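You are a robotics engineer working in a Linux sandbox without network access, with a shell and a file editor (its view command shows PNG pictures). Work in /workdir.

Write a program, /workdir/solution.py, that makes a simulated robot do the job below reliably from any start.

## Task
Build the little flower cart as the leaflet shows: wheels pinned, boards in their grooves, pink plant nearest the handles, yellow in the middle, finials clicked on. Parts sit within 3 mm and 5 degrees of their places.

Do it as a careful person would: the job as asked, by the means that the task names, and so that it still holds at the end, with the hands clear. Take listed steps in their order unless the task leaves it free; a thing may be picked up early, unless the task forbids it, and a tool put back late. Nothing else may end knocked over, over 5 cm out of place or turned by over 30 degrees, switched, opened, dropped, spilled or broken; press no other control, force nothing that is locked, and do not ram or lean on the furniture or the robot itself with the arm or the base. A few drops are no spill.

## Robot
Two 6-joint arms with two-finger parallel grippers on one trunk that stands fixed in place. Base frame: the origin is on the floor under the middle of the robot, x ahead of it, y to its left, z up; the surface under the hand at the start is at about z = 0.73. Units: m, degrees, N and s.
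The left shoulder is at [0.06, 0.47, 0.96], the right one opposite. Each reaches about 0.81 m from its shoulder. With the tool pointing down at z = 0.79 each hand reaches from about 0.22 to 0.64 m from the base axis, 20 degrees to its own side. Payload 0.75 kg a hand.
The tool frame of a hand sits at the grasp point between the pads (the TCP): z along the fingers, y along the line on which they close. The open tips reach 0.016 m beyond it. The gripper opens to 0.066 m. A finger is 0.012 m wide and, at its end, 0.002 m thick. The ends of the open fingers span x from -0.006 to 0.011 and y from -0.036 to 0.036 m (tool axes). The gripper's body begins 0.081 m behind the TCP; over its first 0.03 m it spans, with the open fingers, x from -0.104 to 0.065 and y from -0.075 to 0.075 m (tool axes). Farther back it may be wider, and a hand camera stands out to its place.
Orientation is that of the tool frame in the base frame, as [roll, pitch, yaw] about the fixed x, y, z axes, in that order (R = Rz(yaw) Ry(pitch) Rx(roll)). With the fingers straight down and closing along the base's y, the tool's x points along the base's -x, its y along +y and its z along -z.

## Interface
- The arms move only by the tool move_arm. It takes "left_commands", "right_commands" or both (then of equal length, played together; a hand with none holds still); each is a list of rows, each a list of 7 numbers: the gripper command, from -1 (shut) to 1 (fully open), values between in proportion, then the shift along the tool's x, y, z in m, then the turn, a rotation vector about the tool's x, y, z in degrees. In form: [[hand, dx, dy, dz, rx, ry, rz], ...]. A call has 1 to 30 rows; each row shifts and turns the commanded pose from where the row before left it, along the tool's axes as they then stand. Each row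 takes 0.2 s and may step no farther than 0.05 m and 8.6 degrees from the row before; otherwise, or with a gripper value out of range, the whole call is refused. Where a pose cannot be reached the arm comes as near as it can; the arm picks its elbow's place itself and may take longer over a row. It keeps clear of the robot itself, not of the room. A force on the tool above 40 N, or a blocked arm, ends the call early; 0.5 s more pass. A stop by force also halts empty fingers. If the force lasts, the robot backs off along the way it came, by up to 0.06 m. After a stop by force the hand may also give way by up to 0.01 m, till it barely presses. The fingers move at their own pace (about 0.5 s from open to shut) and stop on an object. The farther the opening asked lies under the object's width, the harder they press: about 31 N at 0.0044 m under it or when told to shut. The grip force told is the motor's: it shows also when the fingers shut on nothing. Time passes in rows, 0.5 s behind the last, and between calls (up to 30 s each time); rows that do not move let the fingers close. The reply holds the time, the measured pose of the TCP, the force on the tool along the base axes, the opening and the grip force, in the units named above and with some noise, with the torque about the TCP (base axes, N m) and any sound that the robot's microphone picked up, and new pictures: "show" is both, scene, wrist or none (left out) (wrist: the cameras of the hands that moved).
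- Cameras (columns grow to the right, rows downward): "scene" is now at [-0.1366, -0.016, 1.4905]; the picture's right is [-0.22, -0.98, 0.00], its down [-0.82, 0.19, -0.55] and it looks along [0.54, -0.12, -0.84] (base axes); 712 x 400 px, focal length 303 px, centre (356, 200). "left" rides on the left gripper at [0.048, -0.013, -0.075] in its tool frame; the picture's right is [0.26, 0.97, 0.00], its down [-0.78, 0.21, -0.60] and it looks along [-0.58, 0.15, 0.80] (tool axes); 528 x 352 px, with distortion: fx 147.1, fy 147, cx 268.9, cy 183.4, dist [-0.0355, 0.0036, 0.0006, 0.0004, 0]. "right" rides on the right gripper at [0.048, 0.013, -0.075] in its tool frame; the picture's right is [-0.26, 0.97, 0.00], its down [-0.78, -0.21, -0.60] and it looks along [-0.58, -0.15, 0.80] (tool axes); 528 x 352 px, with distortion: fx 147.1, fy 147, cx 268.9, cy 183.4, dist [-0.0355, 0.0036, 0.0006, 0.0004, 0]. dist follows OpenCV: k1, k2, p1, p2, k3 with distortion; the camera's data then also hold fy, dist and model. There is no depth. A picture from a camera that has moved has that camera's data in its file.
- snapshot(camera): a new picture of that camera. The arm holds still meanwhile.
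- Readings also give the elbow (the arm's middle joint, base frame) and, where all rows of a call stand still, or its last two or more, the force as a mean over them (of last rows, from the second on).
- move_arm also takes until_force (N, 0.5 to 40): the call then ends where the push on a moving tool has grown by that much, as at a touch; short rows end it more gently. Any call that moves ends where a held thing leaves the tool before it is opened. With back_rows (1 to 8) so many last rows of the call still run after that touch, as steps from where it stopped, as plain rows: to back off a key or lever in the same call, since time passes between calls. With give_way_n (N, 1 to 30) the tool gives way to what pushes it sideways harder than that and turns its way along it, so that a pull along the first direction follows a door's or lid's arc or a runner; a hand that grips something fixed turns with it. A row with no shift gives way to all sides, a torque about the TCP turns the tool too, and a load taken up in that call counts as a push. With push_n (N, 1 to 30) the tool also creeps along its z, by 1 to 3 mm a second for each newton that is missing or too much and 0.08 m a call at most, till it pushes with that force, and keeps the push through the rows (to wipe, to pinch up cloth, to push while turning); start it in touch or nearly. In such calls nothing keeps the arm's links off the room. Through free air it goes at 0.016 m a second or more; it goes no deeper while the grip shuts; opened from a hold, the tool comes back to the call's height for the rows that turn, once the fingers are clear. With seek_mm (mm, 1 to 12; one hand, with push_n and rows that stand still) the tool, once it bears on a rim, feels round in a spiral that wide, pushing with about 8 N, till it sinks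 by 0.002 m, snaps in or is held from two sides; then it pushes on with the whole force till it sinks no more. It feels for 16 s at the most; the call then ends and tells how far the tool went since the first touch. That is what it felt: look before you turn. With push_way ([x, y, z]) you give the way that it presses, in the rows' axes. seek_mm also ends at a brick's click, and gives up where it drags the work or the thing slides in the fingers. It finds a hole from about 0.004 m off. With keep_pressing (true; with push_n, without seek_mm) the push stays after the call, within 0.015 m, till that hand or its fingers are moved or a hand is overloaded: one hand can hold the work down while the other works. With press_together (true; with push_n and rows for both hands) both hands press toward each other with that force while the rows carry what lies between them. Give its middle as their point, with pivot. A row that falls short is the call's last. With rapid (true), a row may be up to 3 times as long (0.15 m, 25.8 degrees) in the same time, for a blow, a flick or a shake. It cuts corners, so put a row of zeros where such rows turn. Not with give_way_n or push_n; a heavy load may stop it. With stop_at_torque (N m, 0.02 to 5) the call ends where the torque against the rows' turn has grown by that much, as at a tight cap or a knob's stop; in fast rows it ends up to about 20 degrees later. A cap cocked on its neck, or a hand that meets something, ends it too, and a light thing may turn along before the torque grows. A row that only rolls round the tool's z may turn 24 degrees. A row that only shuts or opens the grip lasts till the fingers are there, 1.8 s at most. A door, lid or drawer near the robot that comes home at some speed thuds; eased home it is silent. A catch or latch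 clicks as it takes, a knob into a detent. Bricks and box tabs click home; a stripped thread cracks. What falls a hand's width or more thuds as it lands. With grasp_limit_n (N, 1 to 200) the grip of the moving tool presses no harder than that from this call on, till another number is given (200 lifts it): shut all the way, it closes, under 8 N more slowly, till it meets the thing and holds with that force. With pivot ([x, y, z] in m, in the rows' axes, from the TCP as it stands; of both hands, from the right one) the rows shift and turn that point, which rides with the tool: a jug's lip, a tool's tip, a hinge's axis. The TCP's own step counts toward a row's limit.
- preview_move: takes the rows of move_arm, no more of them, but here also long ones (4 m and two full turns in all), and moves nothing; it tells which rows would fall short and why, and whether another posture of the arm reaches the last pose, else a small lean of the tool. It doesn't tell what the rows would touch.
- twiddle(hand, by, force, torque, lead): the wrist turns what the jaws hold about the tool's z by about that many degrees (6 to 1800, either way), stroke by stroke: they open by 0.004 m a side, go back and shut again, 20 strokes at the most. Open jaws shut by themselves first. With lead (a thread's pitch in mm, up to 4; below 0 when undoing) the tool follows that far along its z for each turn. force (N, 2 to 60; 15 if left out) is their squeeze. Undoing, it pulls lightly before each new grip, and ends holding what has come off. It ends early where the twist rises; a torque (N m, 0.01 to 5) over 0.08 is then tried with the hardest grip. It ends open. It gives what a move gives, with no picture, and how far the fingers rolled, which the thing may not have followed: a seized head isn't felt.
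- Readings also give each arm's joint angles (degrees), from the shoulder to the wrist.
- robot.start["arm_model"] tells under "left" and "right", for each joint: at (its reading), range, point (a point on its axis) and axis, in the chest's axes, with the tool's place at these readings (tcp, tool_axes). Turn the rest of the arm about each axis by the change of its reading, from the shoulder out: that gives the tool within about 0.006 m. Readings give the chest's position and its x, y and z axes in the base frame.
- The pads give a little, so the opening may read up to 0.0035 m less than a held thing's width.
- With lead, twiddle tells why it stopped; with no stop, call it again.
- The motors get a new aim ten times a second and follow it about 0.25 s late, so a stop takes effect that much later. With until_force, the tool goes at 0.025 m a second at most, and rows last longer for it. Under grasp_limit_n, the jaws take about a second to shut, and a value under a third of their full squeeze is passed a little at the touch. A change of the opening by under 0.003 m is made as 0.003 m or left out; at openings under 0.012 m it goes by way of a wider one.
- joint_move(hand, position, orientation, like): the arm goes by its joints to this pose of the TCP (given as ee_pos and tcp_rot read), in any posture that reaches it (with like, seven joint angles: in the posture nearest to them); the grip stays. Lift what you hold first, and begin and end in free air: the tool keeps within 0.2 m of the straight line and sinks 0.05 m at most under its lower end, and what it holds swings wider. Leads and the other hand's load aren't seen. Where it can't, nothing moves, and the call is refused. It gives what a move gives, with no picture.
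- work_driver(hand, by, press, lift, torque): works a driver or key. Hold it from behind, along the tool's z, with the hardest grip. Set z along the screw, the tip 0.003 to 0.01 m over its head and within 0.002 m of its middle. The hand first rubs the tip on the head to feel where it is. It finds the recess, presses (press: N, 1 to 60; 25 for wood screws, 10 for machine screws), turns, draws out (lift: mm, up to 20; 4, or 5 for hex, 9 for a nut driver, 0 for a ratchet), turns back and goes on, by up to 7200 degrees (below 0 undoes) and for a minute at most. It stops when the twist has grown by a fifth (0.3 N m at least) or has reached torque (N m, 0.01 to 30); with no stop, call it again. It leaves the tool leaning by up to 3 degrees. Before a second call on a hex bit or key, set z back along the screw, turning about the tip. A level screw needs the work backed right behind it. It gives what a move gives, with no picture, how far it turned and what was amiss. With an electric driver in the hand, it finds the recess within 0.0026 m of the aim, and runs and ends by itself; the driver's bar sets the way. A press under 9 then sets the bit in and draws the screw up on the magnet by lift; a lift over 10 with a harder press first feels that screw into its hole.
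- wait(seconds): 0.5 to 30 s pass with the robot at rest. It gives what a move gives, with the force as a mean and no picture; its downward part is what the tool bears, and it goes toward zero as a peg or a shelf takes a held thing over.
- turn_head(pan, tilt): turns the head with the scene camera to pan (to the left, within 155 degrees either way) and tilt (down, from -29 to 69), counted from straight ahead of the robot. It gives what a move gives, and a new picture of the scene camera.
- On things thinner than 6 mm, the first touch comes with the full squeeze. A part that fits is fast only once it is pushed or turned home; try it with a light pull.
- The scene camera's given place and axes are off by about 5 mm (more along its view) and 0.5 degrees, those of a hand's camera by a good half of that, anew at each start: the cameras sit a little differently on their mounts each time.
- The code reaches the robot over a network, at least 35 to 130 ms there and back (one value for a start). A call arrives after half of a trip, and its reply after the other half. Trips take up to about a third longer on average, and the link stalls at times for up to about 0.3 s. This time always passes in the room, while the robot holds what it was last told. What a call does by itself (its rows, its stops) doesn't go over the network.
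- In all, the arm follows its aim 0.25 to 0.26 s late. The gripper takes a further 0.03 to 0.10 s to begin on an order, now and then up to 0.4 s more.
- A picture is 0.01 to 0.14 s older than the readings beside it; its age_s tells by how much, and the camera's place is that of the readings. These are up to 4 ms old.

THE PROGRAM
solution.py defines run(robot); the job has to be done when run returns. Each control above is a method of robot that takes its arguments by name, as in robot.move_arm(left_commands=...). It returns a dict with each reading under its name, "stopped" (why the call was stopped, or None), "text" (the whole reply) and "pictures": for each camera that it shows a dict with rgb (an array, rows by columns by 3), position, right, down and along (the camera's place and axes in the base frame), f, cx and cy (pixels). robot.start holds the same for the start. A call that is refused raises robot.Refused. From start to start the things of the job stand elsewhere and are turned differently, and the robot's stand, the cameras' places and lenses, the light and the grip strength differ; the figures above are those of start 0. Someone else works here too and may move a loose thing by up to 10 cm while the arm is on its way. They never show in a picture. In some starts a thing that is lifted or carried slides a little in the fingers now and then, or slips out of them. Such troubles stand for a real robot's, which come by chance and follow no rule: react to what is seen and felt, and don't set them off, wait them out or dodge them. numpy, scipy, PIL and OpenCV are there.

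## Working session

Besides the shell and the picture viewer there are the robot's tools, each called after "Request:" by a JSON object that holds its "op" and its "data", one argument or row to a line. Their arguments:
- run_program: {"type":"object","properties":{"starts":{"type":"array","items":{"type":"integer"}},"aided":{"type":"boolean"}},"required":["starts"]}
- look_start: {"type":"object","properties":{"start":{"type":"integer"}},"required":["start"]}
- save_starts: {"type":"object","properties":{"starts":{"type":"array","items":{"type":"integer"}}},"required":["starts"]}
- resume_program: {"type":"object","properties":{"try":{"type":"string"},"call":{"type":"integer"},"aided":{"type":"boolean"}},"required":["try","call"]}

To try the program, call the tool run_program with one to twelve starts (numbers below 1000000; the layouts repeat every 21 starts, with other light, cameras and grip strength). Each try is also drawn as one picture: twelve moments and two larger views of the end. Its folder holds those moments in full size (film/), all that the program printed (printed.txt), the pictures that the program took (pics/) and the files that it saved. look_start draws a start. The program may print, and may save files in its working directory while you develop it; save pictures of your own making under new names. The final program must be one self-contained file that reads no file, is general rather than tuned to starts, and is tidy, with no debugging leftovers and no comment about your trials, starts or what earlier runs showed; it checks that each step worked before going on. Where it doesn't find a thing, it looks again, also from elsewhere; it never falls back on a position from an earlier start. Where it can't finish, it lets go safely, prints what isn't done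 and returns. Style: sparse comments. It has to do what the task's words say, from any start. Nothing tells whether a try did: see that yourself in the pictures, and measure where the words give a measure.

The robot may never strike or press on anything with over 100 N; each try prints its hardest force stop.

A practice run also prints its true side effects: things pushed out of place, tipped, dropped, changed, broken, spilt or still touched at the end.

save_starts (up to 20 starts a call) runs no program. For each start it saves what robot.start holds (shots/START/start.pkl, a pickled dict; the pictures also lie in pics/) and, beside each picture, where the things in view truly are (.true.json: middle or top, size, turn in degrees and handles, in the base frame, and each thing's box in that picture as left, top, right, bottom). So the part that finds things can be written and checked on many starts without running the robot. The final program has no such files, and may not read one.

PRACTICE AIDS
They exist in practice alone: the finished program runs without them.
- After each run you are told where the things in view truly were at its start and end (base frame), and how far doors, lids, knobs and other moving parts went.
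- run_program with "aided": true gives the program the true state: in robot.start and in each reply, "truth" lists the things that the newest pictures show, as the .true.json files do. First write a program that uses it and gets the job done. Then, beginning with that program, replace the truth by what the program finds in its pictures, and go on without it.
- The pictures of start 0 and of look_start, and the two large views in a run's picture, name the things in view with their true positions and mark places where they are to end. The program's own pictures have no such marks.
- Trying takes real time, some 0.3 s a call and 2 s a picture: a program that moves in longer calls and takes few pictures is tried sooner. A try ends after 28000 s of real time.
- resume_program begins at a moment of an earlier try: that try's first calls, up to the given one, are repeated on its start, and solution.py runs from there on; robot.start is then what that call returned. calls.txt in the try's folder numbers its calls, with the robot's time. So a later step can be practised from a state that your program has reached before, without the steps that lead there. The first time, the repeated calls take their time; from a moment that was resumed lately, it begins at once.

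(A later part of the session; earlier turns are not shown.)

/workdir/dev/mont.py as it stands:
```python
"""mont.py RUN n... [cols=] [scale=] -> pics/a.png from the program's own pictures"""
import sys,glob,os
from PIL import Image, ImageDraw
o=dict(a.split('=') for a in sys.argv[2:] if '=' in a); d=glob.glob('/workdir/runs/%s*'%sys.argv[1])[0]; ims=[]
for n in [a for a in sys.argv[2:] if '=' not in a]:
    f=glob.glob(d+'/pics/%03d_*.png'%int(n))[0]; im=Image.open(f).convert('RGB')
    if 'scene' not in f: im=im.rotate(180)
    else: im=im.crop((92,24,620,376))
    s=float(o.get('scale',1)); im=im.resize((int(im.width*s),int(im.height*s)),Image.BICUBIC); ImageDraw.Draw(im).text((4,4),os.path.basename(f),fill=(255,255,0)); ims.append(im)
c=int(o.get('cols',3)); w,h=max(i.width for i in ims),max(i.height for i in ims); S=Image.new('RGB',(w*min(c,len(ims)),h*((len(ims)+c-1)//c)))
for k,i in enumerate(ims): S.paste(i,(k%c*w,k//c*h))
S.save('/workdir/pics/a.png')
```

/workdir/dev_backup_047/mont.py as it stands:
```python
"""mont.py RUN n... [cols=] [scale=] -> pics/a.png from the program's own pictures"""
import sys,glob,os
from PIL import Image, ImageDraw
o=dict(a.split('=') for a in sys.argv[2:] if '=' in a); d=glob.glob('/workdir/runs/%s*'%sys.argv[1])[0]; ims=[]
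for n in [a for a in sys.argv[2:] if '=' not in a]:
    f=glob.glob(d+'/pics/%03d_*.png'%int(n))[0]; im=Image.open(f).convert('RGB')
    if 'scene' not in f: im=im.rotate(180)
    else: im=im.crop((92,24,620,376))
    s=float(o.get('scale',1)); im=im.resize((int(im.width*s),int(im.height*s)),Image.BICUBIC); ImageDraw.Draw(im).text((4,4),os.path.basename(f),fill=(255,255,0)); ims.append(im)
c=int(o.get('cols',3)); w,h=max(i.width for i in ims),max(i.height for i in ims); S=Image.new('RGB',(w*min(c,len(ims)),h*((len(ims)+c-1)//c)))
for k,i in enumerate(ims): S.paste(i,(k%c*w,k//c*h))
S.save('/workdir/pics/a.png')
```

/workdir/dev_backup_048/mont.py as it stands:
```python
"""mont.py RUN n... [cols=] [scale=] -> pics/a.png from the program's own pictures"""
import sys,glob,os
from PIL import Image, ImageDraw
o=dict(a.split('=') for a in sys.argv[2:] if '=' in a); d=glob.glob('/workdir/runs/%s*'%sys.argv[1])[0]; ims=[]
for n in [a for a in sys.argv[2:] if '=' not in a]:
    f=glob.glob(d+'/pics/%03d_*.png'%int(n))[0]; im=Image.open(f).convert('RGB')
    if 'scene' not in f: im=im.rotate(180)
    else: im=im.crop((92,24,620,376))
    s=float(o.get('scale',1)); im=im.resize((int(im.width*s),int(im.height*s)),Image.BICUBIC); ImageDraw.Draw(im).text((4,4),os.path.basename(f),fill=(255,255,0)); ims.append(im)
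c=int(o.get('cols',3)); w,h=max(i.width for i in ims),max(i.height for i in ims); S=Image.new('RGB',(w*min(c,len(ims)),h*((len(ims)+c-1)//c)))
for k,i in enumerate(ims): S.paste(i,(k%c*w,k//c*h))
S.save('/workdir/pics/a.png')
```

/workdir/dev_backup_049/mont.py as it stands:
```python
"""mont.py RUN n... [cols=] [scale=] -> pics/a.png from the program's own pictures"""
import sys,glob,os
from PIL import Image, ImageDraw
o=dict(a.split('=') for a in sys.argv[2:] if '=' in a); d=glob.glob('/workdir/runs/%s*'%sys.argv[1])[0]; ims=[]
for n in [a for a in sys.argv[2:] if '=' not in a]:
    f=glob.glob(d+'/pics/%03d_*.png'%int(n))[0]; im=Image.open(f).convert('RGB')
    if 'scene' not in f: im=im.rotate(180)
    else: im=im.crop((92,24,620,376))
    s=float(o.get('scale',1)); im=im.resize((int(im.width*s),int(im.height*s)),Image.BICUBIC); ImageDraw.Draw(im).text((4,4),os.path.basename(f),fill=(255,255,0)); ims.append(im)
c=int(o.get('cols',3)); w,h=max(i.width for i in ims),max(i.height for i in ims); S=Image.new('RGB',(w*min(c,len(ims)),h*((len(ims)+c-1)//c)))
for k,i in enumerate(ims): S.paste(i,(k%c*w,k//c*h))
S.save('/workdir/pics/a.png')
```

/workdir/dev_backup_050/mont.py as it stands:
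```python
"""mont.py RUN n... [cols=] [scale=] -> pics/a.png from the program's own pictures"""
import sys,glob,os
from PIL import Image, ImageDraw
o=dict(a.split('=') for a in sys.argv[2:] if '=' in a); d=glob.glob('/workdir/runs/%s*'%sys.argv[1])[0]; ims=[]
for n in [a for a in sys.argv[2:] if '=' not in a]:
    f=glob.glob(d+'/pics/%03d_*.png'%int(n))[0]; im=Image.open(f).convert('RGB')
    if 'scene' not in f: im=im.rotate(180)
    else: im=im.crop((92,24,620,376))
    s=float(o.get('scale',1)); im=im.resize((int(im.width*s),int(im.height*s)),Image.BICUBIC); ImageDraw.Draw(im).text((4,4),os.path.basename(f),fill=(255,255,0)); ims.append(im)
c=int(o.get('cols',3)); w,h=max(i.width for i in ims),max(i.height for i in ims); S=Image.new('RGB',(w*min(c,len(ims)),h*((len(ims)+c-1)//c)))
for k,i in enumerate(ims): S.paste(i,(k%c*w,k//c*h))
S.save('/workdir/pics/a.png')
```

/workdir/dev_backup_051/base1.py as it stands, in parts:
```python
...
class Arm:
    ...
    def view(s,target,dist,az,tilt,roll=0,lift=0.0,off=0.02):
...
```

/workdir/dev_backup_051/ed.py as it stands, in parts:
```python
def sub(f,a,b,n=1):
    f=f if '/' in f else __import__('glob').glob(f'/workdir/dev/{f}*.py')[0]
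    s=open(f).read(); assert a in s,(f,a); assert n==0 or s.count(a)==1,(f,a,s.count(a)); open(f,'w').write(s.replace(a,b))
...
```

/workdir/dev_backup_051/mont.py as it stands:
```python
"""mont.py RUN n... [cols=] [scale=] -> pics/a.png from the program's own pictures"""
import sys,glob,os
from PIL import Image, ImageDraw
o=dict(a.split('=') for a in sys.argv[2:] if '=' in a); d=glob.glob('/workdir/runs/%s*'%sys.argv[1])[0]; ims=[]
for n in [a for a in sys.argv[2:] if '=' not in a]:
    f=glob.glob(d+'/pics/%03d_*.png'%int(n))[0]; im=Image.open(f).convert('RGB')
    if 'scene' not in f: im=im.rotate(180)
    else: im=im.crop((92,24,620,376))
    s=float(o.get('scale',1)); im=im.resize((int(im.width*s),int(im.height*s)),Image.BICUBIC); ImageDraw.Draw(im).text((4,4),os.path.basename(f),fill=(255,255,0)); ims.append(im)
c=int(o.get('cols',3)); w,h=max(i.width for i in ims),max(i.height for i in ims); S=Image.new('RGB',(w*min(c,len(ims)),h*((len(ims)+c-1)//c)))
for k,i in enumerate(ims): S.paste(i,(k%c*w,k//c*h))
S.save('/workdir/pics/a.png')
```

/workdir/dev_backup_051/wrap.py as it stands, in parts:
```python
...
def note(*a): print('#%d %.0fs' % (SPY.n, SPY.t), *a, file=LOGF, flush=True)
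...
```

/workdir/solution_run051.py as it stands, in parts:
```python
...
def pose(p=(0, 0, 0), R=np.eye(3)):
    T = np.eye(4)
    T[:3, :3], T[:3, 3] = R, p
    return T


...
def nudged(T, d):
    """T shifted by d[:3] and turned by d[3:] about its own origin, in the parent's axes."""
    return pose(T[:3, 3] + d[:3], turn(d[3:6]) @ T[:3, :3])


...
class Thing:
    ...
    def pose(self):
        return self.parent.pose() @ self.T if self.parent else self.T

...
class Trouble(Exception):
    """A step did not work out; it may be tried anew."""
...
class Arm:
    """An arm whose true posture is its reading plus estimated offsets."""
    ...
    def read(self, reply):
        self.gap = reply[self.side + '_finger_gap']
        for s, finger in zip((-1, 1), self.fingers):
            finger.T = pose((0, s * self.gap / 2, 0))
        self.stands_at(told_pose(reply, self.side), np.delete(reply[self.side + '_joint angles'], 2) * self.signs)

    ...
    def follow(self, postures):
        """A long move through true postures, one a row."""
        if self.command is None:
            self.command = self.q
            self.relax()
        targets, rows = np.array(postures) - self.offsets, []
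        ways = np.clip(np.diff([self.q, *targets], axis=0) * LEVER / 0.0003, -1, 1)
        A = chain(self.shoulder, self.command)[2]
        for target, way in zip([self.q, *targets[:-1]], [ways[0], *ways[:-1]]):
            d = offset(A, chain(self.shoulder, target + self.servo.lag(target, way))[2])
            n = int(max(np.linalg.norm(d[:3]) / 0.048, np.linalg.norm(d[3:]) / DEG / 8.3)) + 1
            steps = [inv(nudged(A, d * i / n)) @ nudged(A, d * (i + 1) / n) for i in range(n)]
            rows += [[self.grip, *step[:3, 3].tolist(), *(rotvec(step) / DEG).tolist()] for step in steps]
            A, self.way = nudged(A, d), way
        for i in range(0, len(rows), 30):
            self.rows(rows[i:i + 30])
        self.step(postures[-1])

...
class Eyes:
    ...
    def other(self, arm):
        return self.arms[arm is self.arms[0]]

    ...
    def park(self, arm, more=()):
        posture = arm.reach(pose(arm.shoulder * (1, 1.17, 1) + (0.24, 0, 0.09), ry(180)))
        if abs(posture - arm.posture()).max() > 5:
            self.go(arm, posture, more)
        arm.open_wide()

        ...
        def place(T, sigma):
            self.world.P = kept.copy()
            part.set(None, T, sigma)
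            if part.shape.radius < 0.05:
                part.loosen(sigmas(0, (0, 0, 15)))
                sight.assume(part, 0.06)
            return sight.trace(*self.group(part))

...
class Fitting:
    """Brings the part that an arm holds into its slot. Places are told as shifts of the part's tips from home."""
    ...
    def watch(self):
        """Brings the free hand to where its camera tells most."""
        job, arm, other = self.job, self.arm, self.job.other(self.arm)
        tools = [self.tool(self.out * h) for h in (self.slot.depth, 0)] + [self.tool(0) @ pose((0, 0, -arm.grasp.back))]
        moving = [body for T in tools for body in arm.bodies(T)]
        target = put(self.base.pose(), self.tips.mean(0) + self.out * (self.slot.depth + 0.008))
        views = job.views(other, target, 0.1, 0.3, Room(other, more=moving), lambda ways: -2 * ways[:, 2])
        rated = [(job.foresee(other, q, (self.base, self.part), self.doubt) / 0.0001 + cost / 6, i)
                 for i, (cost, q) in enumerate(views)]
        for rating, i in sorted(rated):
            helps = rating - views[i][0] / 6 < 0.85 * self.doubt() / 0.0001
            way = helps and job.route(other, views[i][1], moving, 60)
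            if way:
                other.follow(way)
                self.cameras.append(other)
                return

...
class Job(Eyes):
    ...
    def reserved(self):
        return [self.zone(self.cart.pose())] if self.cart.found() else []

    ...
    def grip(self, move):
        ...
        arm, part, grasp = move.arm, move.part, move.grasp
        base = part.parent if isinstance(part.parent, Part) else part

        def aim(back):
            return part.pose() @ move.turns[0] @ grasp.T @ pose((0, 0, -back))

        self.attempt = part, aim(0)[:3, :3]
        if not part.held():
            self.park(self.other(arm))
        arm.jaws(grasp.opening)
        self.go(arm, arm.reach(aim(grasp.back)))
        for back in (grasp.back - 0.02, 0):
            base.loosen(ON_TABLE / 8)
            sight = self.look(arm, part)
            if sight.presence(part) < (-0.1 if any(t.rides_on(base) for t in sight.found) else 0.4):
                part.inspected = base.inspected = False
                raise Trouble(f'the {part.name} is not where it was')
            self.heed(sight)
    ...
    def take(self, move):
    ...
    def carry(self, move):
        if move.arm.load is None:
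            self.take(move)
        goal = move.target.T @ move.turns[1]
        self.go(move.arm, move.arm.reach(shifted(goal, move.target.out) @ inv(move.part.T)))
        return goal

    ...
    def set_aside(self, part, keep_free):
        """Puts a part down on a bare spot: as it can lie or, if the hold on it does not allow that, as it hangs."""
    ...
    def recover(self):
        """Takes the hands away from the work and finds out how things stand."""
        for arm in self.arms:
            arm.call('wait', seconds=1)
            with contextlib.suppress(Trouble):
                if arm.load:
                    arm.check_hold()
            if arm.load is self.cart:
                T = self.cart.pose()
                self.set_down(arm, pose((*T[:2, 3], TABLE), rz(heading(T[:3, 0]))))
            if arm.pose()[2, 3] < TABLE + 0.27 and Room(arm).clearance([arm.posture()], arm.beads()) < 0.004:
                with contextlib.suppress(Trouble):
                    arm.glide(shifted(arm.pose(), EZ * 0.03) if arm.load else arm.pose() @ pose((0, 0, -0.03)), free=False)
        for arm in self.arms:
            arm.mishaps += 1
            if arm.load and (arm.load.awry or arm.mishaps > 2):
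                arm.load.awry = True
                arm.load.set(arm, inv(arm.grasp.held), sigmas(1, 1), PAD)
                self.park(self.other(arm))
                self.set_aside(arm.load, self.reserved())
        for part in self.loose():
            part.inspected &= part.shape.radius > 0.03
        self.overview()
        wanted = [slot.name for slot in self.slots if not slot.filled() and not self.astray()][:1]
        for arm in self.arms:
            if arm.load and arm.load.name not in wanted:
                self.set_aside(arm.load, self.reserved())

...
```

```bash
cd /workdir; grep -n "\.command" dev/[0-9]*.py; cat dev/build.py; cat dev/ed.py; ls runs | tail -45 | tr '\n' ' '; ls runs/047_start121 | head -40 | tr '\n' ' '
```

```text
dev/50_arm.py:105:        self.load = self.grasp = self.q = self.command = None
dev/50_arm.py:194:            self.command = None
dev/50_arm.py:205:        self.command = command
dev/50_arm.py:221:            self.servo.learn(target, way, self.command - self.q)
dev/50_arm.py:225:        if self.command is None:
dev/50_arm.py:226:            self.command = self.q
dev/50_arm.py:230:        A = chain(self.shoulder, self.command)[2]
"""build.py [final] [last=N] [resume=RUN:STEP] [verbose=1] [hook=file] [states=1]"""
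import sys,glob,pickle,base64,zlib
o=dict(a.split('=') if '=' in a else (a,1) for a in sys.argv[1:])
src=''.join(open(f).read() for f in sorted(glob.glob('/workdir/dev/[0-9][0-9]_*.py')))
if 'final' not in o:
    src+=open('/workdir/dev/wrap.py').read()+'\nLAST=%s; VERBOSE=%s; SAVE_STATES=%s; RESUME=HOOK=None\n'%(o.get('last',99),o.get('verbose',0),o.get('states',0))
    if 'resume' in o:
        r,s=o['resume'].split(':'); f=glob.glob(f'/workdir/runs/{r}*/ck{int(s):02d}.pkl')[0]; b=open(f,'rb').read()
        print(f,'call',pickle.loads(b)[0]); src+='import base64,zlib\nRESUME=pickle.loads(zlib.decompress(base64.b64decode(%r)))\n'%base64.b64encode(zlib.compress(b))
    if 'hook' in o: src+=open(o['hook']).read()
compile(src,'solution.py','exec'); open('/workdir/solution.py','w').write(src)
def sub(f,a,b,n=1):
    f=f if '/' in f else __import__('glob').glob(f'/workdir/dev/{f}*.py')[0]
    s=open(f).read(); assert a in s,(f,a); assert n==0 or s.count(a)==1,(f,a,s.count(a)); open(f,'w').write(s.replace(a,b))
def cut(f,a,b,new):
    """replace from the start of a up to (not including) b"""
    f=f if '/' in f else __import__('glob').glob(f'/workdir/dev/{f}*.py')[0]
    s=open(f).read(); assert s.count(a)==1,(f,a,s.count(a)); i=s.index(a); j=s.index(b,i+1) if b else len(s); open(f,'w').write(s[:i]+new+s[j:])
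047_start116 047_start117 047_start118 047_start119 047_start120 047_start121 047_start122 048_start123 048_start124 048_start125 048_start126 048_start127 048_start128 048_start129 048_start130 048_start131 048_start132 048_start133 048_start134 049_start124 049_start125 050_start135 050_start136 050_start137 050_start138 050_start139 050_start140 050_start141 050_start142 050_start143 050_start144 050_start145 050_start146 051_start147 051_start148 051_start149 051_start150 051_start151 051_start152 051_start153 051_start154 051_start155 051_start156 051_start157 051_start163 calls.txt ck00.pkl ck01.pkl ck02.pkl ck03.pkl ck04.pkl ck05.pkl ck06.pkl ck07.pkl ck08.pkl ck09.pkl ck10.pkl ck11.pkl ck12.pkl ck13.pkl ck14.pkl ck15.pkl ck16.pkl ck17.pkl ck18.pkl film film.png log.txt o0009.jpg o0014.jpg o0018.jpg o0023.jpg o0031.jpg o0035.jpg o0040.jpg o0044.jpg o0050.jpg o0055.jpg o0060.jpg o0064.jpg o0070.jpg o0075.jpg o0090.jpg o0104.jpg o0105.jpg 
```

```bash
cd /workdir; cat dev/wrap.py; python - <<'E'
import pickle,glob
for r in sorted(glob.glob('runs/047_start*')):
    fs=sorted(glob.glob(r+'/ck*.pkl'))
    print(r,len(fs),[pickle.loads(open(f,'rb').read())[0] for f in fs[-7:]])
E
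grep -n "step\|==" runs/047_start121/log.txt | head -30; for s in 149 152; do cat runs/051_start$s/printed.txt; done
```

```text
# ======================================================================== development only
import pickle, time, os, sys, traceback, glob
from PIL import Image
import warnings; warnings.simplefilter('ignore')
class Spy:
    Refused = Exception
    def __init__(s, robot, n=0): s.robot, s.n, s.start, s.t, s.Refused, s.truth = robot, n, robot.start, 0, robot.Refused, {}
    def __getattr__(s, name):
        if name.startswith('__'): raise AttributeError(name)
        def call(**k):
            r = getattr(s.robot, name)(**k); s.n += 1; s.t = r.get('time', s.t)
            if name == 'snapshot' and r.get('truth'): spot(r['truth'])
            if r.get('stopped'): note('STOP', r['stopped'])
            snd = [l for l in r.get('text', '').split('\n') if 'sound' in l.lower() or 'heard' in l.lower() or 'microphone' in l.lower()]
            if snd: note('SOUND', snd)
            return r
        return call
    def __getstate__(s): return {'n': s.n}
TRUTH = []; KNOWN = {}; JOB = [None]
def spot(truth):
    TRUTH.append((SPY.n, truth))
    for t in truth:
        if 'centre' not in t: continue
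        c = np.array(t['centre']); old = KNOWN.setdefault(t['name'], [])
        if any(np.linalg.norm(c - o) < 0.006 for o in old): continue
        held = JOB[0] and any(a.load and np.linalg.norm(a.load.middle() - c) < 0.03 for a in JOB[0].arms)
        placed = JOB[0] and any(p.found() and np.linalg.norm(p.middle() - c) < 0.015 for p in JOB[0].parts + JOB[0].racks)
        if old and not held and not placed: note('TRUTH', t['name'], mm(c), t.get('yaw'))
        old.append(c)
SPY = None; T0 = time.process_time()
def note(*a): print('#%d %.0fs' % (SPY.n, SPY.t), *a, file=LOGF, flush=True)
def show(T): return '[%.1f %.1f %.1f | %.1f %.1f %.1f]' % (*T[:3, 3] * 1000, *Rotation.from_matrix(T[:3, :3]).as_euler('xyz', degrees=True))
def mm(v): return np.array2string(np.asarray(v) * 1000, precision=1, suppress_small=True, separator=',').replace(' ', '').replace('\n', '')
def traced(cls, name, after):
    f = getattr(cls, name)
    @functools.wraps(f)
    def g(self, *a, **k):
        r = f(self, *a, **k); after(r, self, *a, **k); return r
    setattr(cls, name, g)
def before(cls, name, pre):
    f = getattr(cls, name)
    @functools.wraps(f)
    def g(self, *a, **k):
        pre(self, *a, **k); return f(self, *a, **k)
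    setattr(cls, name, g)
CUR = {'sight': None}
def angle(a, b): return np.arccos(np.clip(unit(a) @ unit(b), -1, 1)) / DEG
before(Arm, 'read', lambda a, r: setattr(a, 'reply', r))
def flush():
    s = CUR['sight']; CUR['sight'] = None
    if s is None: return
    print('  @%d %s:' % (s.n, s.camera.name), ' '.join(s.lines), file=LOGF, flush=True)
    sc = 2; im = cv2.resize(s.view.rgb.clip(0, 255).astype(np.uint8), None, fx=sc, fy=sc, interpolation=cv2.INTER_CUBIC)
    for uv, nn, res in s.Es:
        for k, (p, n) in enumerate(zip(uv, nn)):
            t = np.array([n[1], -n[0]]) * 0.5; a = ((p + 0.5 - t) * sc - 0.5) * 16; b = ((p + 0.5 + t) * sc - 0.5) * 16
            col = (0, 255, 255) if res is None else ((0, 255, 0) if abs(res[k]) < 0.5 else (255, 255, 0) if abs(res[k]) < 1.0 else (255, 0, 255))
            cv2.line(im, tuple(int(x) for x in a), tuple(int(x) for x in b), col, 1, cv2.LINE_AA, 4)
    Image.fromarray(im[::-1, ::-1] if s.camera.name != 'scene' else im).save('o%04d.jpg' % s.n, quality=88)
def new_sight(r, self, arm=None):
    flush(); r.n, r.lines, r.Es = SPY.n, [], []; CUR['sight'] = r
    if SAVE_STATES: pickle.dump(pack(self), open('s%04d.pkl' % SPY.n, 'wb'))
FITS = []
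traced(Fit, 'run', lambda r, f, *a: FITS.append(f))
before(Sight, 'fit', lambda s, *a, **k: FITS.clear())
def on_fit(found, s, *things, doubting=()):
    if not FITS or not hasattr(s, 'lines'): return
    f = FITS[-1]
    if len(FITS) > 1:
        took = f.good.any() and f.match > FITS[0].match + 0.05 + 2 / FITS[0].seen and f.score > 1.15 * FITS[0].score + 2
        s.lines.append('{%s %.2f>%.2f}' % ('BOLD' if took else 'no', FITS[0].match, f.match)); f = f if took else FITS[0]
    if things[0].name == 'finger': s.lines.append('f%.2f' % f.match)
    else:
        for k, t in enumerate(things):
            s.lines.append('%s%s %.2f/%.0f~%.1f' % ('' if f.good[k] else '!', t.name.replace(' rack', 'R').split()[0][:6], f.matches[k], f.edges.seen[k], 1000 * np.linalg.norm(f.y[6 * k + 6:6 * k + 9] - (carried(f.cam, f.bodies[f.wanted[k]][1]) @ f.y[:6])[:3])))
        s.lines.append(';')
    if f.seen > 2:
        uv = f.pixels(f.y)[0]
        for k in range(len(things)):
            m = f.edges.owner == k; s.Es.append((uv[m], f.edges.normal[m], np.where(f.like > 0.04, f.miss, 9)[m] if f.good[k] else None))
traced(Eyes, 'sight', new_sight); traced(Sight, 'fit', on_fit)
traced(Sight, 'presence', lambda r, s, t: s.lines.append('(%s %.2f)' % (t.name.split()[0][:6], r)) if hasattr(s, 'lines') else 0)
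before(Job, 'recover', lambda s: (flush(), note('RECOVER', LASTT[0])))
LASTT = ['']
def _t(s, m): Exception.__init__(s, m); LASTT[0] = m
Trouble.__init__ = _t
before(Eyes, 'choose', lambda *a: FITS.clear())
traced(Eyes, 'choose', lambda r, s, p, sight, rivals: sight.lines.append('<%s %s>' % (p.name.split()[0][:6], np.round([f.score for f in FITS], 1).tolist())) if len(FITS) > 1 and hasattr(sight, 'lines') else 0)
traced(Eyes, 'find', lambda r, s, part, *a, **k: note('find', part.name, r and show(part.pose())))
before(Job, 'grip', lambda s, m: (flush(), note('TAKE', m.part.name, m.arm.side, 'cost %.1f g%d skew %d' % (m.cost, m.g, m.grasp.skew), show(m.part.pose()), 'tilt %.0f %.0f' % tuple(angle(x.stops(m.g, t)[0][:3, 2], -EZ) for x, t in zip((m.source, m.target), m.picks)))))
traced(Arm, 'jaws', lambda r, a, gap, **k: note('gap %.1f' % (a.gap * 1000)) if gap == 0 else 0)
traced(Arm, 'glide', lambda r, a, T, *x, **k: note('glide', a.side[0], 'miss', mm(a.miss(T, PAD)), 'F', np.round(a.reply[a.side + '_ft_force']).astype(int).tolist()) if VERBOSE else 0)
traced(Fitting, 'measure', lambda r, s, t=False: (flush(), note('touch' if t else 'measure', mm(s.shifts - s.out * s.slot.depth), 'doubt %.2f' % (s.doubt() * 1000) if not t else '')))
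traced(Fitting, 'release', lambda r, s: (flush(), note('RELEASED', s.slot.name, mm(s.shifts), show(s.part.T))))
traced(Fitting, 'watch', lambda r, s: note('watch', len(s.cameras), '%.0f' % (1000 * np.linalg.norm(s.cameras[-1].camera.pose()[:3, 3] - s.part.middle()))))
traced(Arm, 'press', lambda r, a, q, n: note('press', a.side[0], n, mm(a.miss(a.tool(q), PAD)), a.reply[a.side + '_ft_force'], mm(a.gap)))
before(Part, 'level', lambda s: note('tipped', show(s.T)) if angle(s.T[:3, 2], EZ) > 0.7 else 0)
class Pack(pickle.Pickler):
    def persistent_id(s, o): return NAMES.get(id(o))
class Unpack(pickle.Unpickler):
    def persistent_load(s, k): return SHARED[k] if k != 'robot' else SPY
SHARED = {k: v for k, v in list(globals().items()) if isinstance(v, (Shape, type)) and getattr(v, '__module__', __name__) == Shape.__module__}
SHARED.update({'F%d' % i: v for i, v in enumerate(FINGERS)}); SHARED.update({'P' + k: v for k, v in PLANTS.items()}); SHARED.update({'K' + k: v for k, v in KINDS.items()})
SHARED.update({'G%s%d' % (k, i): g for k, v in KINDS.items() for i, g in enumerate(v.grasps)})
NAMES = {id(v): k for k, v in SHARED.items()}
def pack(job):
    import io
    def enc(o):
        if id(o) in NAMES: return ('@', NAMES[id(o)])
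        if o is SPY: return ('@', 'robot')
        if isinstance(o, View): return ('@', 'view', o.f, o.c, o.dist, o.size)
        if isinstance(o, Kind): return ('@', 'none')
        if isinstance(o, Shape): return ('@', 'box', o.low / MM, o.high / MM)
        if type(o).__name__ in SHARED and not isinstance(o, type):
            if id(o) not in objs:
                objs[id(o)] = None; objs[id(o)] = (type(o).__name__, {k: enc(v) for k, v in vars(o).items() if k not in ('reply',)})
            return ('@', 'obj', id(o))
        if isinstance(o, list): return [enc(x) for x in o]
        if isinstance(o, dict): return {k: enc(v) for k, v in o.items()}
        return o
    objs = {}; root = enc(job); return root, objs
def unpack(data):
    SHARED.setdefault("Gmissing", None)
    root, objs = data; made = {k: object.__new__(SHARED[v[0]]) for k, v in objs.items()}
    def dec(o):
        if isinstance(o, tuple) and len(o) > 1 and isinstance(o[0], str) and o[0] == '@':
            if o[1] == 'obj': return made[o[2]]
            if o[1] == 'box': return Shape([box(UNKNOWN, *zip(o[2], o[3]))])
            if o[1] == 'view': v = object.__new__(View); v.f, v.c, v.dist, v.size = o[2:]; return v
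            return SPY if o[1] == 'robot' else None if o[1] == 'none' else SHARED.get(o[1])
        if isinstance(o, list): return [dec(x) for x in o]
        if isinstance(o, dict): return {k: dec(v) for k, v in o.items()}
        return o
    for k, v in objs.items(): made[k].__dict__.update(dec(v[1]))
    for o in made.values():
        if type(o).__name__ == 'Part' and o.kind is None: o.kind = KINDS[o.name]
    return dec(root)
def upgrade(job):
    new = leaflet_steps()
    for a, b in zip(new, job.slots): a.part = b.part
    for p in job.parts + job.racks: p.__dict__.setdefault('last_seen', None); p.__dict__.setdefault('shunned', []); p.__dict__.setdefault('awry', p.__dict__.get('dropped', False))
    for a in job.arms: a.__dict__.setdefault('mishaps', 0)
    job.slots = new; d = job.__dict__; d.setdefault('checked', False); d.setdefault('clicked', False); d.setdefault('chance', np.random.default_rng(0)); d['tugged'] = d['tugged'] if np.ndim(d.get('tugged')) else np.zeros(3); job.world.__dict__.setdefault('berth', 0.015); job.world.__dict__.setdefault('strangers', []); d.setdefault('surveyed', job.cart.found())
    d.setdefault('station', job.cart.pose() if job.cart.found() and job.cart.T[0, 3] < 0.39 else None)
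class Enough(BaseException): pass
def step_index(job):
    words, action = next(job.undone(), ('', None))
    if action is None: return 19
    if isinstance(action, functools.partial): return 2 + job.slots.index(action.args[0])
    return {'survey': 0, 'bring_cart': 1, 'click_finials': 17, 'put_rack_back': 18, 'check': 18}[action.__name__]
DONE = set()
def on_step(job, *a):
    i = step_index(job); flush()
    if i not in DONE:
        DONE.add(i); note('STEP', i, 'cpu %.0f' % (time.process_time() - T0))
        try:
            if SAVE_CK: b = pickle.dumps((SPY.n, i, pack(job))); open('ck%02d.pkl' % i, 'wb').write(b)
        except Exception as e: note('CKFAIL', repr(e))
    if i > LAST: raise Enough()
SAVE_CK = True
for name in ('survey', 'bring_cart', 'fill', 'click_finials', 'put_rack_back', 'check'): before(Job, name, on_step)
def guarded(name):
    f = getattr(Job, name)
    @functools.wraps(f)
    def g(*a, **k):
        try: return f(*a, **k)
        except Exception as e:
            if not isinstance(e, Trouble): flush(); note('EXC', traceback.format_exc()); LASTT[0] = repr(e)
            raise
    setattr(Job, name, g)
for name in ('survey', 'bring_cart', 'fill', 'click_finials', 'put_rack_back', 'check', 'recover'): guarded(name)
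traced(Eyes, 'sits', lambda r, s, p, *a: (flush(), note('SITS', p.name, r)))
real_run = run
def run(robot):
    global SPY, LOGF, Job
    LOGF = open('log.txt', 'w'); SPY = Spy(robot, RESUME[0] if RESUME else 0)
    if RESUME:
        job = unpack(RESUME[2]); upgrade(job)
        if HOOK: HOOK(job)
    else: job = Job(SPY)
    JOB[0] = job; Job = lambda robot: job
    try:
        real_run(SPY); flush(); note('END', step_index(job), [(s.name[:4], mm(offset(s.T, inv(job.cart.pose()) @ s.part.pose())[:3])) for s in job.slots if s.filled() and job.cart.found()])
    except Enough: print('ended at step', step_index(job))
    except Exception:
        flush(); note(traceback.format_exc()); print('failed', traceback.format_exc()[-200:])
    pickle.dump(TRUTH, open('truth.pkl', 'wb'))
runs/047_start111 19 [1005, 1085, 1171, 1244, 1327, 1436, 1495]
runs/047_start112 18 [1035, 1106, 1191, 1276, 1355, 1425, 1528]
runs/047_start113 19 [1131, 1222, 1308, 1416, 1486, 1556, 1606]
runs/047_start114 19 [1296, 1413, 1490, 1580, 1653, 1764, 1819]
runs/047_start115 19 [1112, 1189, 1269, 1374, 1442, 1512, 1573]
runs/047_start116 19 [1162, 1236, 1320, 1410, 1482, 1554, 1612]
runs/047_start117 19 [1019, 1094, 1173, 1245, 1316, 1376, 1436]
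runs/047_start118 19 [1185, 1263, 1339, 1415, 1487, 1551, 1611]
runs/047_start119 19 [1350, 1446, 1526, 1601, 1676, 1785, 1835]
runs/047_start120 19 [1187, 1265, 1339, 1416, 1483, 1555, 1615]
runs/047_start121 19 [1058, 1156, 1230, 1303, 1380, 1445, 1504]
runs/047_start122 19 [1020, 1100, 1174, 1255, 1325, 1392, 1452]
Trouble with fitting a side board: left arm: it found no way there; nothing moved
Trouble with fitting a pink plant: the pink plant is not where it was
The flower cart is built.
Trouble with fitting a linch pin: right arm: it found no way there; nothing moved
The flower cart is built.
```

```bash
cd /workdir; python dev/mont.py 051_start150 1622 1623 1624 1625 cols=2; ls runs/051_start150/pics | grep -E "^16[0-9][0-9]" | grep png | tr '\n' ' '
```

```text
1603_left.png 1617_left.png 1622_left.png 1624_right.png 1633_scene.png 1634_scene.png 1639_right.png 1652_scene.png 1653_scene.png 1658_right.png 1679_scene.png 1680_scene.png 1681_scene.png 1682_scene.png 1687_right.png 1692_right.png Traceback (most recent call last):
  File "/workdir/dev/mont.py", line 6, in <module>
    f=glob.glob(d+'/pics/%03d_*.png'%int(n))[0]; im=Image.open(f).convert('RGB')
      ~~~~~~~~~~~~~~~~~~~~~~~~~~~~~~~~~~~~~~^^^
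IndexError: list index out of range
```

```bash
cd /workdir; python - <<'E'
exec(open('dev/ed.py').read())
sub('50_',"""            A, self.way = nudged(A, d), way
        for i in range""","""            A, self.way = nudged(A, d), way
        self.command = None
        for i in range""")
sub('70_',"""        if move.arm.load is None:
            self.take(move)
        goal =""","""        if move.arm.load is None:
            self.take(move)
        self.park(self.other(move.arm))
        goal =""")
sub('70_',"""                self.park(self.other(arm))
                self.set_aside(arm.load, self.reserved())""","""                self.set_aside(arm.load, self.reserved())""")
E
python dev/mont.py 051_start150 1617 1622 1624 1639 cols=2
```

```text
(no output)
```

View /workdir/pics/a.png

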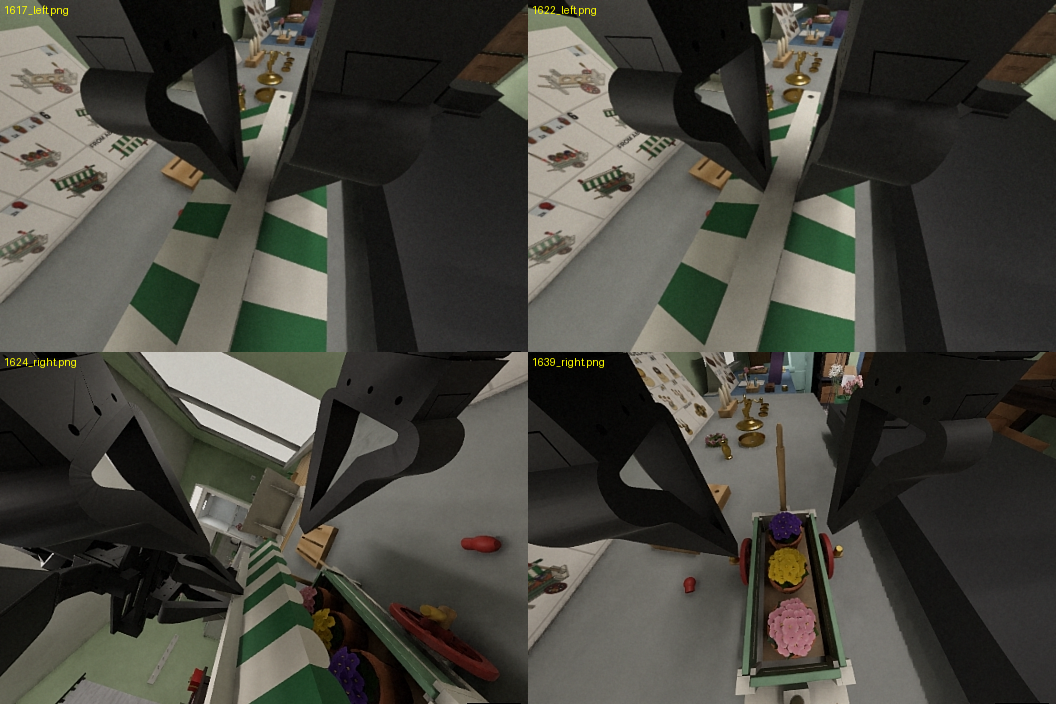

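```bash
cd /workdir; python - <<'E'
exec(open('dev/ed.py').read())
sub('65_','''        """Brings the free hand to where its camera tells most."""''','''        """Brings the free hand to where its camera tells most; after a mishap, perhaps to another good place."""''')
sub('65_',"""        for rating, i in sorted(rated):""","""        for rating, i in sorted(rated, key=lambda view: view[0] * (1 + arm.mishaps * job.chance.random())):""")
E
cat > /tmp/hook52.py <<'E'

FORCED = {'cart': 0, 'refusal': 0}
_measure, _step, _follow = Fitting.measure, Arm.step, Arm.follow
def measure(s, touched=False):
    _measure(s, touched)
    if s.slot.name == 'canopy' and not FORCED['cart']:
        FORCED['cart'] = 1; s.cart.inspected = False; note('FORCED cart')
        raise Trouble('the cart is not where it was')
def follow(a, postures):
    a.ending = True
    try: return _follow(a, postures)
    finally: a.ending = False
def step(a, posture, free=True):
    if FORCED['cart'] and not FORCED['refusal'] and getattr(a, 'ending', False) and a.load and abs(a.pose()[1, 3]) < 0.1:
        FORCED['refusal'] = 1; note('FORCED refusal')
        raise Trouble('forced refusal')
    return _step(a, posture, free)
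Fitting.measure, Arm.step, Arm.follow = measure, step, follow
E
python dev/build.py resume=047_start111:14 last=14 hook=/tmp/hook52.py
```

```text
/workdir/runs/047_start111/ck14.pkl call 1171
```

Request:
{"op": "resume_program", "data": {
  "try": "047_start111",
  "call": 1171
}}

```text
start 111: the program ran to its end; ended at 1690 s after 120 calls; force stops 0; side effects: none; picture: runs/052_start111/film.png
truly, at the start (base frame, m): cart chassis middle [0.434, 0.073, 0.777], turned -90.0 degrees; side board middle [0.371, 0.382, 0.755], turned -127.0 degrees; side board middle [0.412, 0.352, 0.755], turned -127.0 degrees; tail board middle [0.452, 0.322, 0.755], turned -127.0 degrees; cart wheel middle [0.587, -0.213, 0.782], turned -73.0 degrees; linch pin middle [0.604, -0.27, 0.756], turned -73.0 degrees; canopy pole middle [0.619, -0.318, 0.813], turned -73.0 degrees; cart wheel middle [0.645, -0.195, 0.782], turned -73.0 degrees; linch pin middle [0.662, -0.253, 0.756], turned -73.0 degrees; canopy pole middle [0.676, -0.301, 0.813], turned -73.0 degrees; striped canopy middle [0.648, 0.175, 0.754], turned -87.0 degrees; pink potted plant middle [0.416, -0.116, 0.766], turned 127.0 degrees; yellow potted plant middle [0.373, -0.379, 0.766], turned -90.0 degrees; purple potted plant middle [0.257, -0.159, 0.766], turned -69.0 degrees; ball finial middle [0.65, 0.489, 0.739], turned 151.0 degrees; ball finial middle [0.559, -0.089, 0.739], turned 37.0 degrees
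truly, at the end (base frame, m): cart chassis middle [0.349, 0.026, 0.777], turned -89.0 degrees; side board middle [0.308, 0.005, 0.805], turned 91.0 degrees; side board middle [0.392, 0.006, 0.805], turned 91.0 degrees; tail board middle [0.348, 0.095, 0.805], turned -178.0 degrees; cart wheel middle [0.412, -0.034, 0.768], turned -89.0 degrees; canopy pole middle [0.352, -0.104, 0.863], turned -39.0 degrees; cart wheel middle [0.289, -0.036, 0.769], turned -89.0 degrees; linch pin middle [0.431, -0.034, 0.774], turned 92.0 degrees; canopy pole middle [0.348, 0.114, 0.863], turned -29.0 degrees; striped canopy middle [0.35, 0.005, 0.907], turned -89.0 degrees; pink potted plant middle [0.349, 0.058, 0.822], turned 137.0 degrees; yellow potted plant middle [0.349, 0.004, 0.822], turned -119.0 degrees; purple potted plant middle [0.35, -0.048, 0.822], turned -133.0 degrees; ball finial middle [0.65, 0.489, 0.739], turned 151.0 degrees; ball finial middle [0.559, -0.089, 0.739], turned 37.0 degrees; flower dish middle [0.475, -0.55, 0.738], turned -90.0 degrees
Trouble with fitting a canopy: the cart is not where it was
Trouble with fitting a canopy: forced refusal
ended at step 15
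```

```bash
cd /workdir; grep -v "^  @" runs/052_start111/log.txt | cut -c1-150 | head -30; python dev/build.py final; awk 'length>130' solution.py | wc -l; python -c "import solution; print('ok')"; python -m pyflakes solution.py 2>/dev/null | head; cp solution.py solution_run053.py; rm -rf dev_backup_053; cp -r dev dev_backup_053; diff solution_run051.py solution.py; grep -nE "open\(|pickle|truth|start [0-9]|debug" solution.py
```

```text
#1171 0s STEP 14 cpu 0
#1172 0s TAKE canopy left cost 1.9 g128 skew -8 [652.5 169.6 730.0 | -0.0 0.0 92.2] tilt 31 30
#1189 1507s gap 17.9
#1202 1535s watch 2 174
#1206 1538s measure [[-0.4,-0.6,8.6],[-0.5,-2.4,6.7]] doubt 1.16
#1206 1538s FORCED cart
#1206 1538s RECOVER the cart is not where it was
#1226 1601s FORCED refusal
#1226 1601s RECOVER forced refusal
#1242 1640s watch 2 174
#1246 1643s measure [[0.5,-1.3,7.9],[0.4,0.3,6.9]] doubt 1.14
#1251 1647s measure [[-0.3,0.1,3.7],[-0.3,-0.,3.1]] doubt 0.98
#1270 1662s touch [[-0.4,0.,-4.7],[-0.4,-0.6,-4.2]] 
#1278 1668s touch [[-0.2,-0.,-24.1],[-0.2,0.4,-23.5]] 
#1291 1690s RELEASED canopy [[-0.2,-0.,-0.1],[-0.2,0.4,0.5]] [0.0 0.2 153.2 | -0.1 -0.0 0.0]
#1291 1690s STEP 15 cpu 15
0
ok
1252a1253
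>         self.command = None
2083c2084
<         """Brings the free hand to where its camera tells most."""
---
>         """Brings the free hand to where its camera tells most; after a mishap, perhaps to another good place."""
2091c2092
<         for rating, i in sorted(rated):
---
>         for rating, i in sorted(rated, key=lambda view: view[0] * (1 + arm.mishaps * job.chance.random())):
2354a2356
>         self.park(self.other(move.arm))
2668d2669
<                 self.park(self.other(arm))
```

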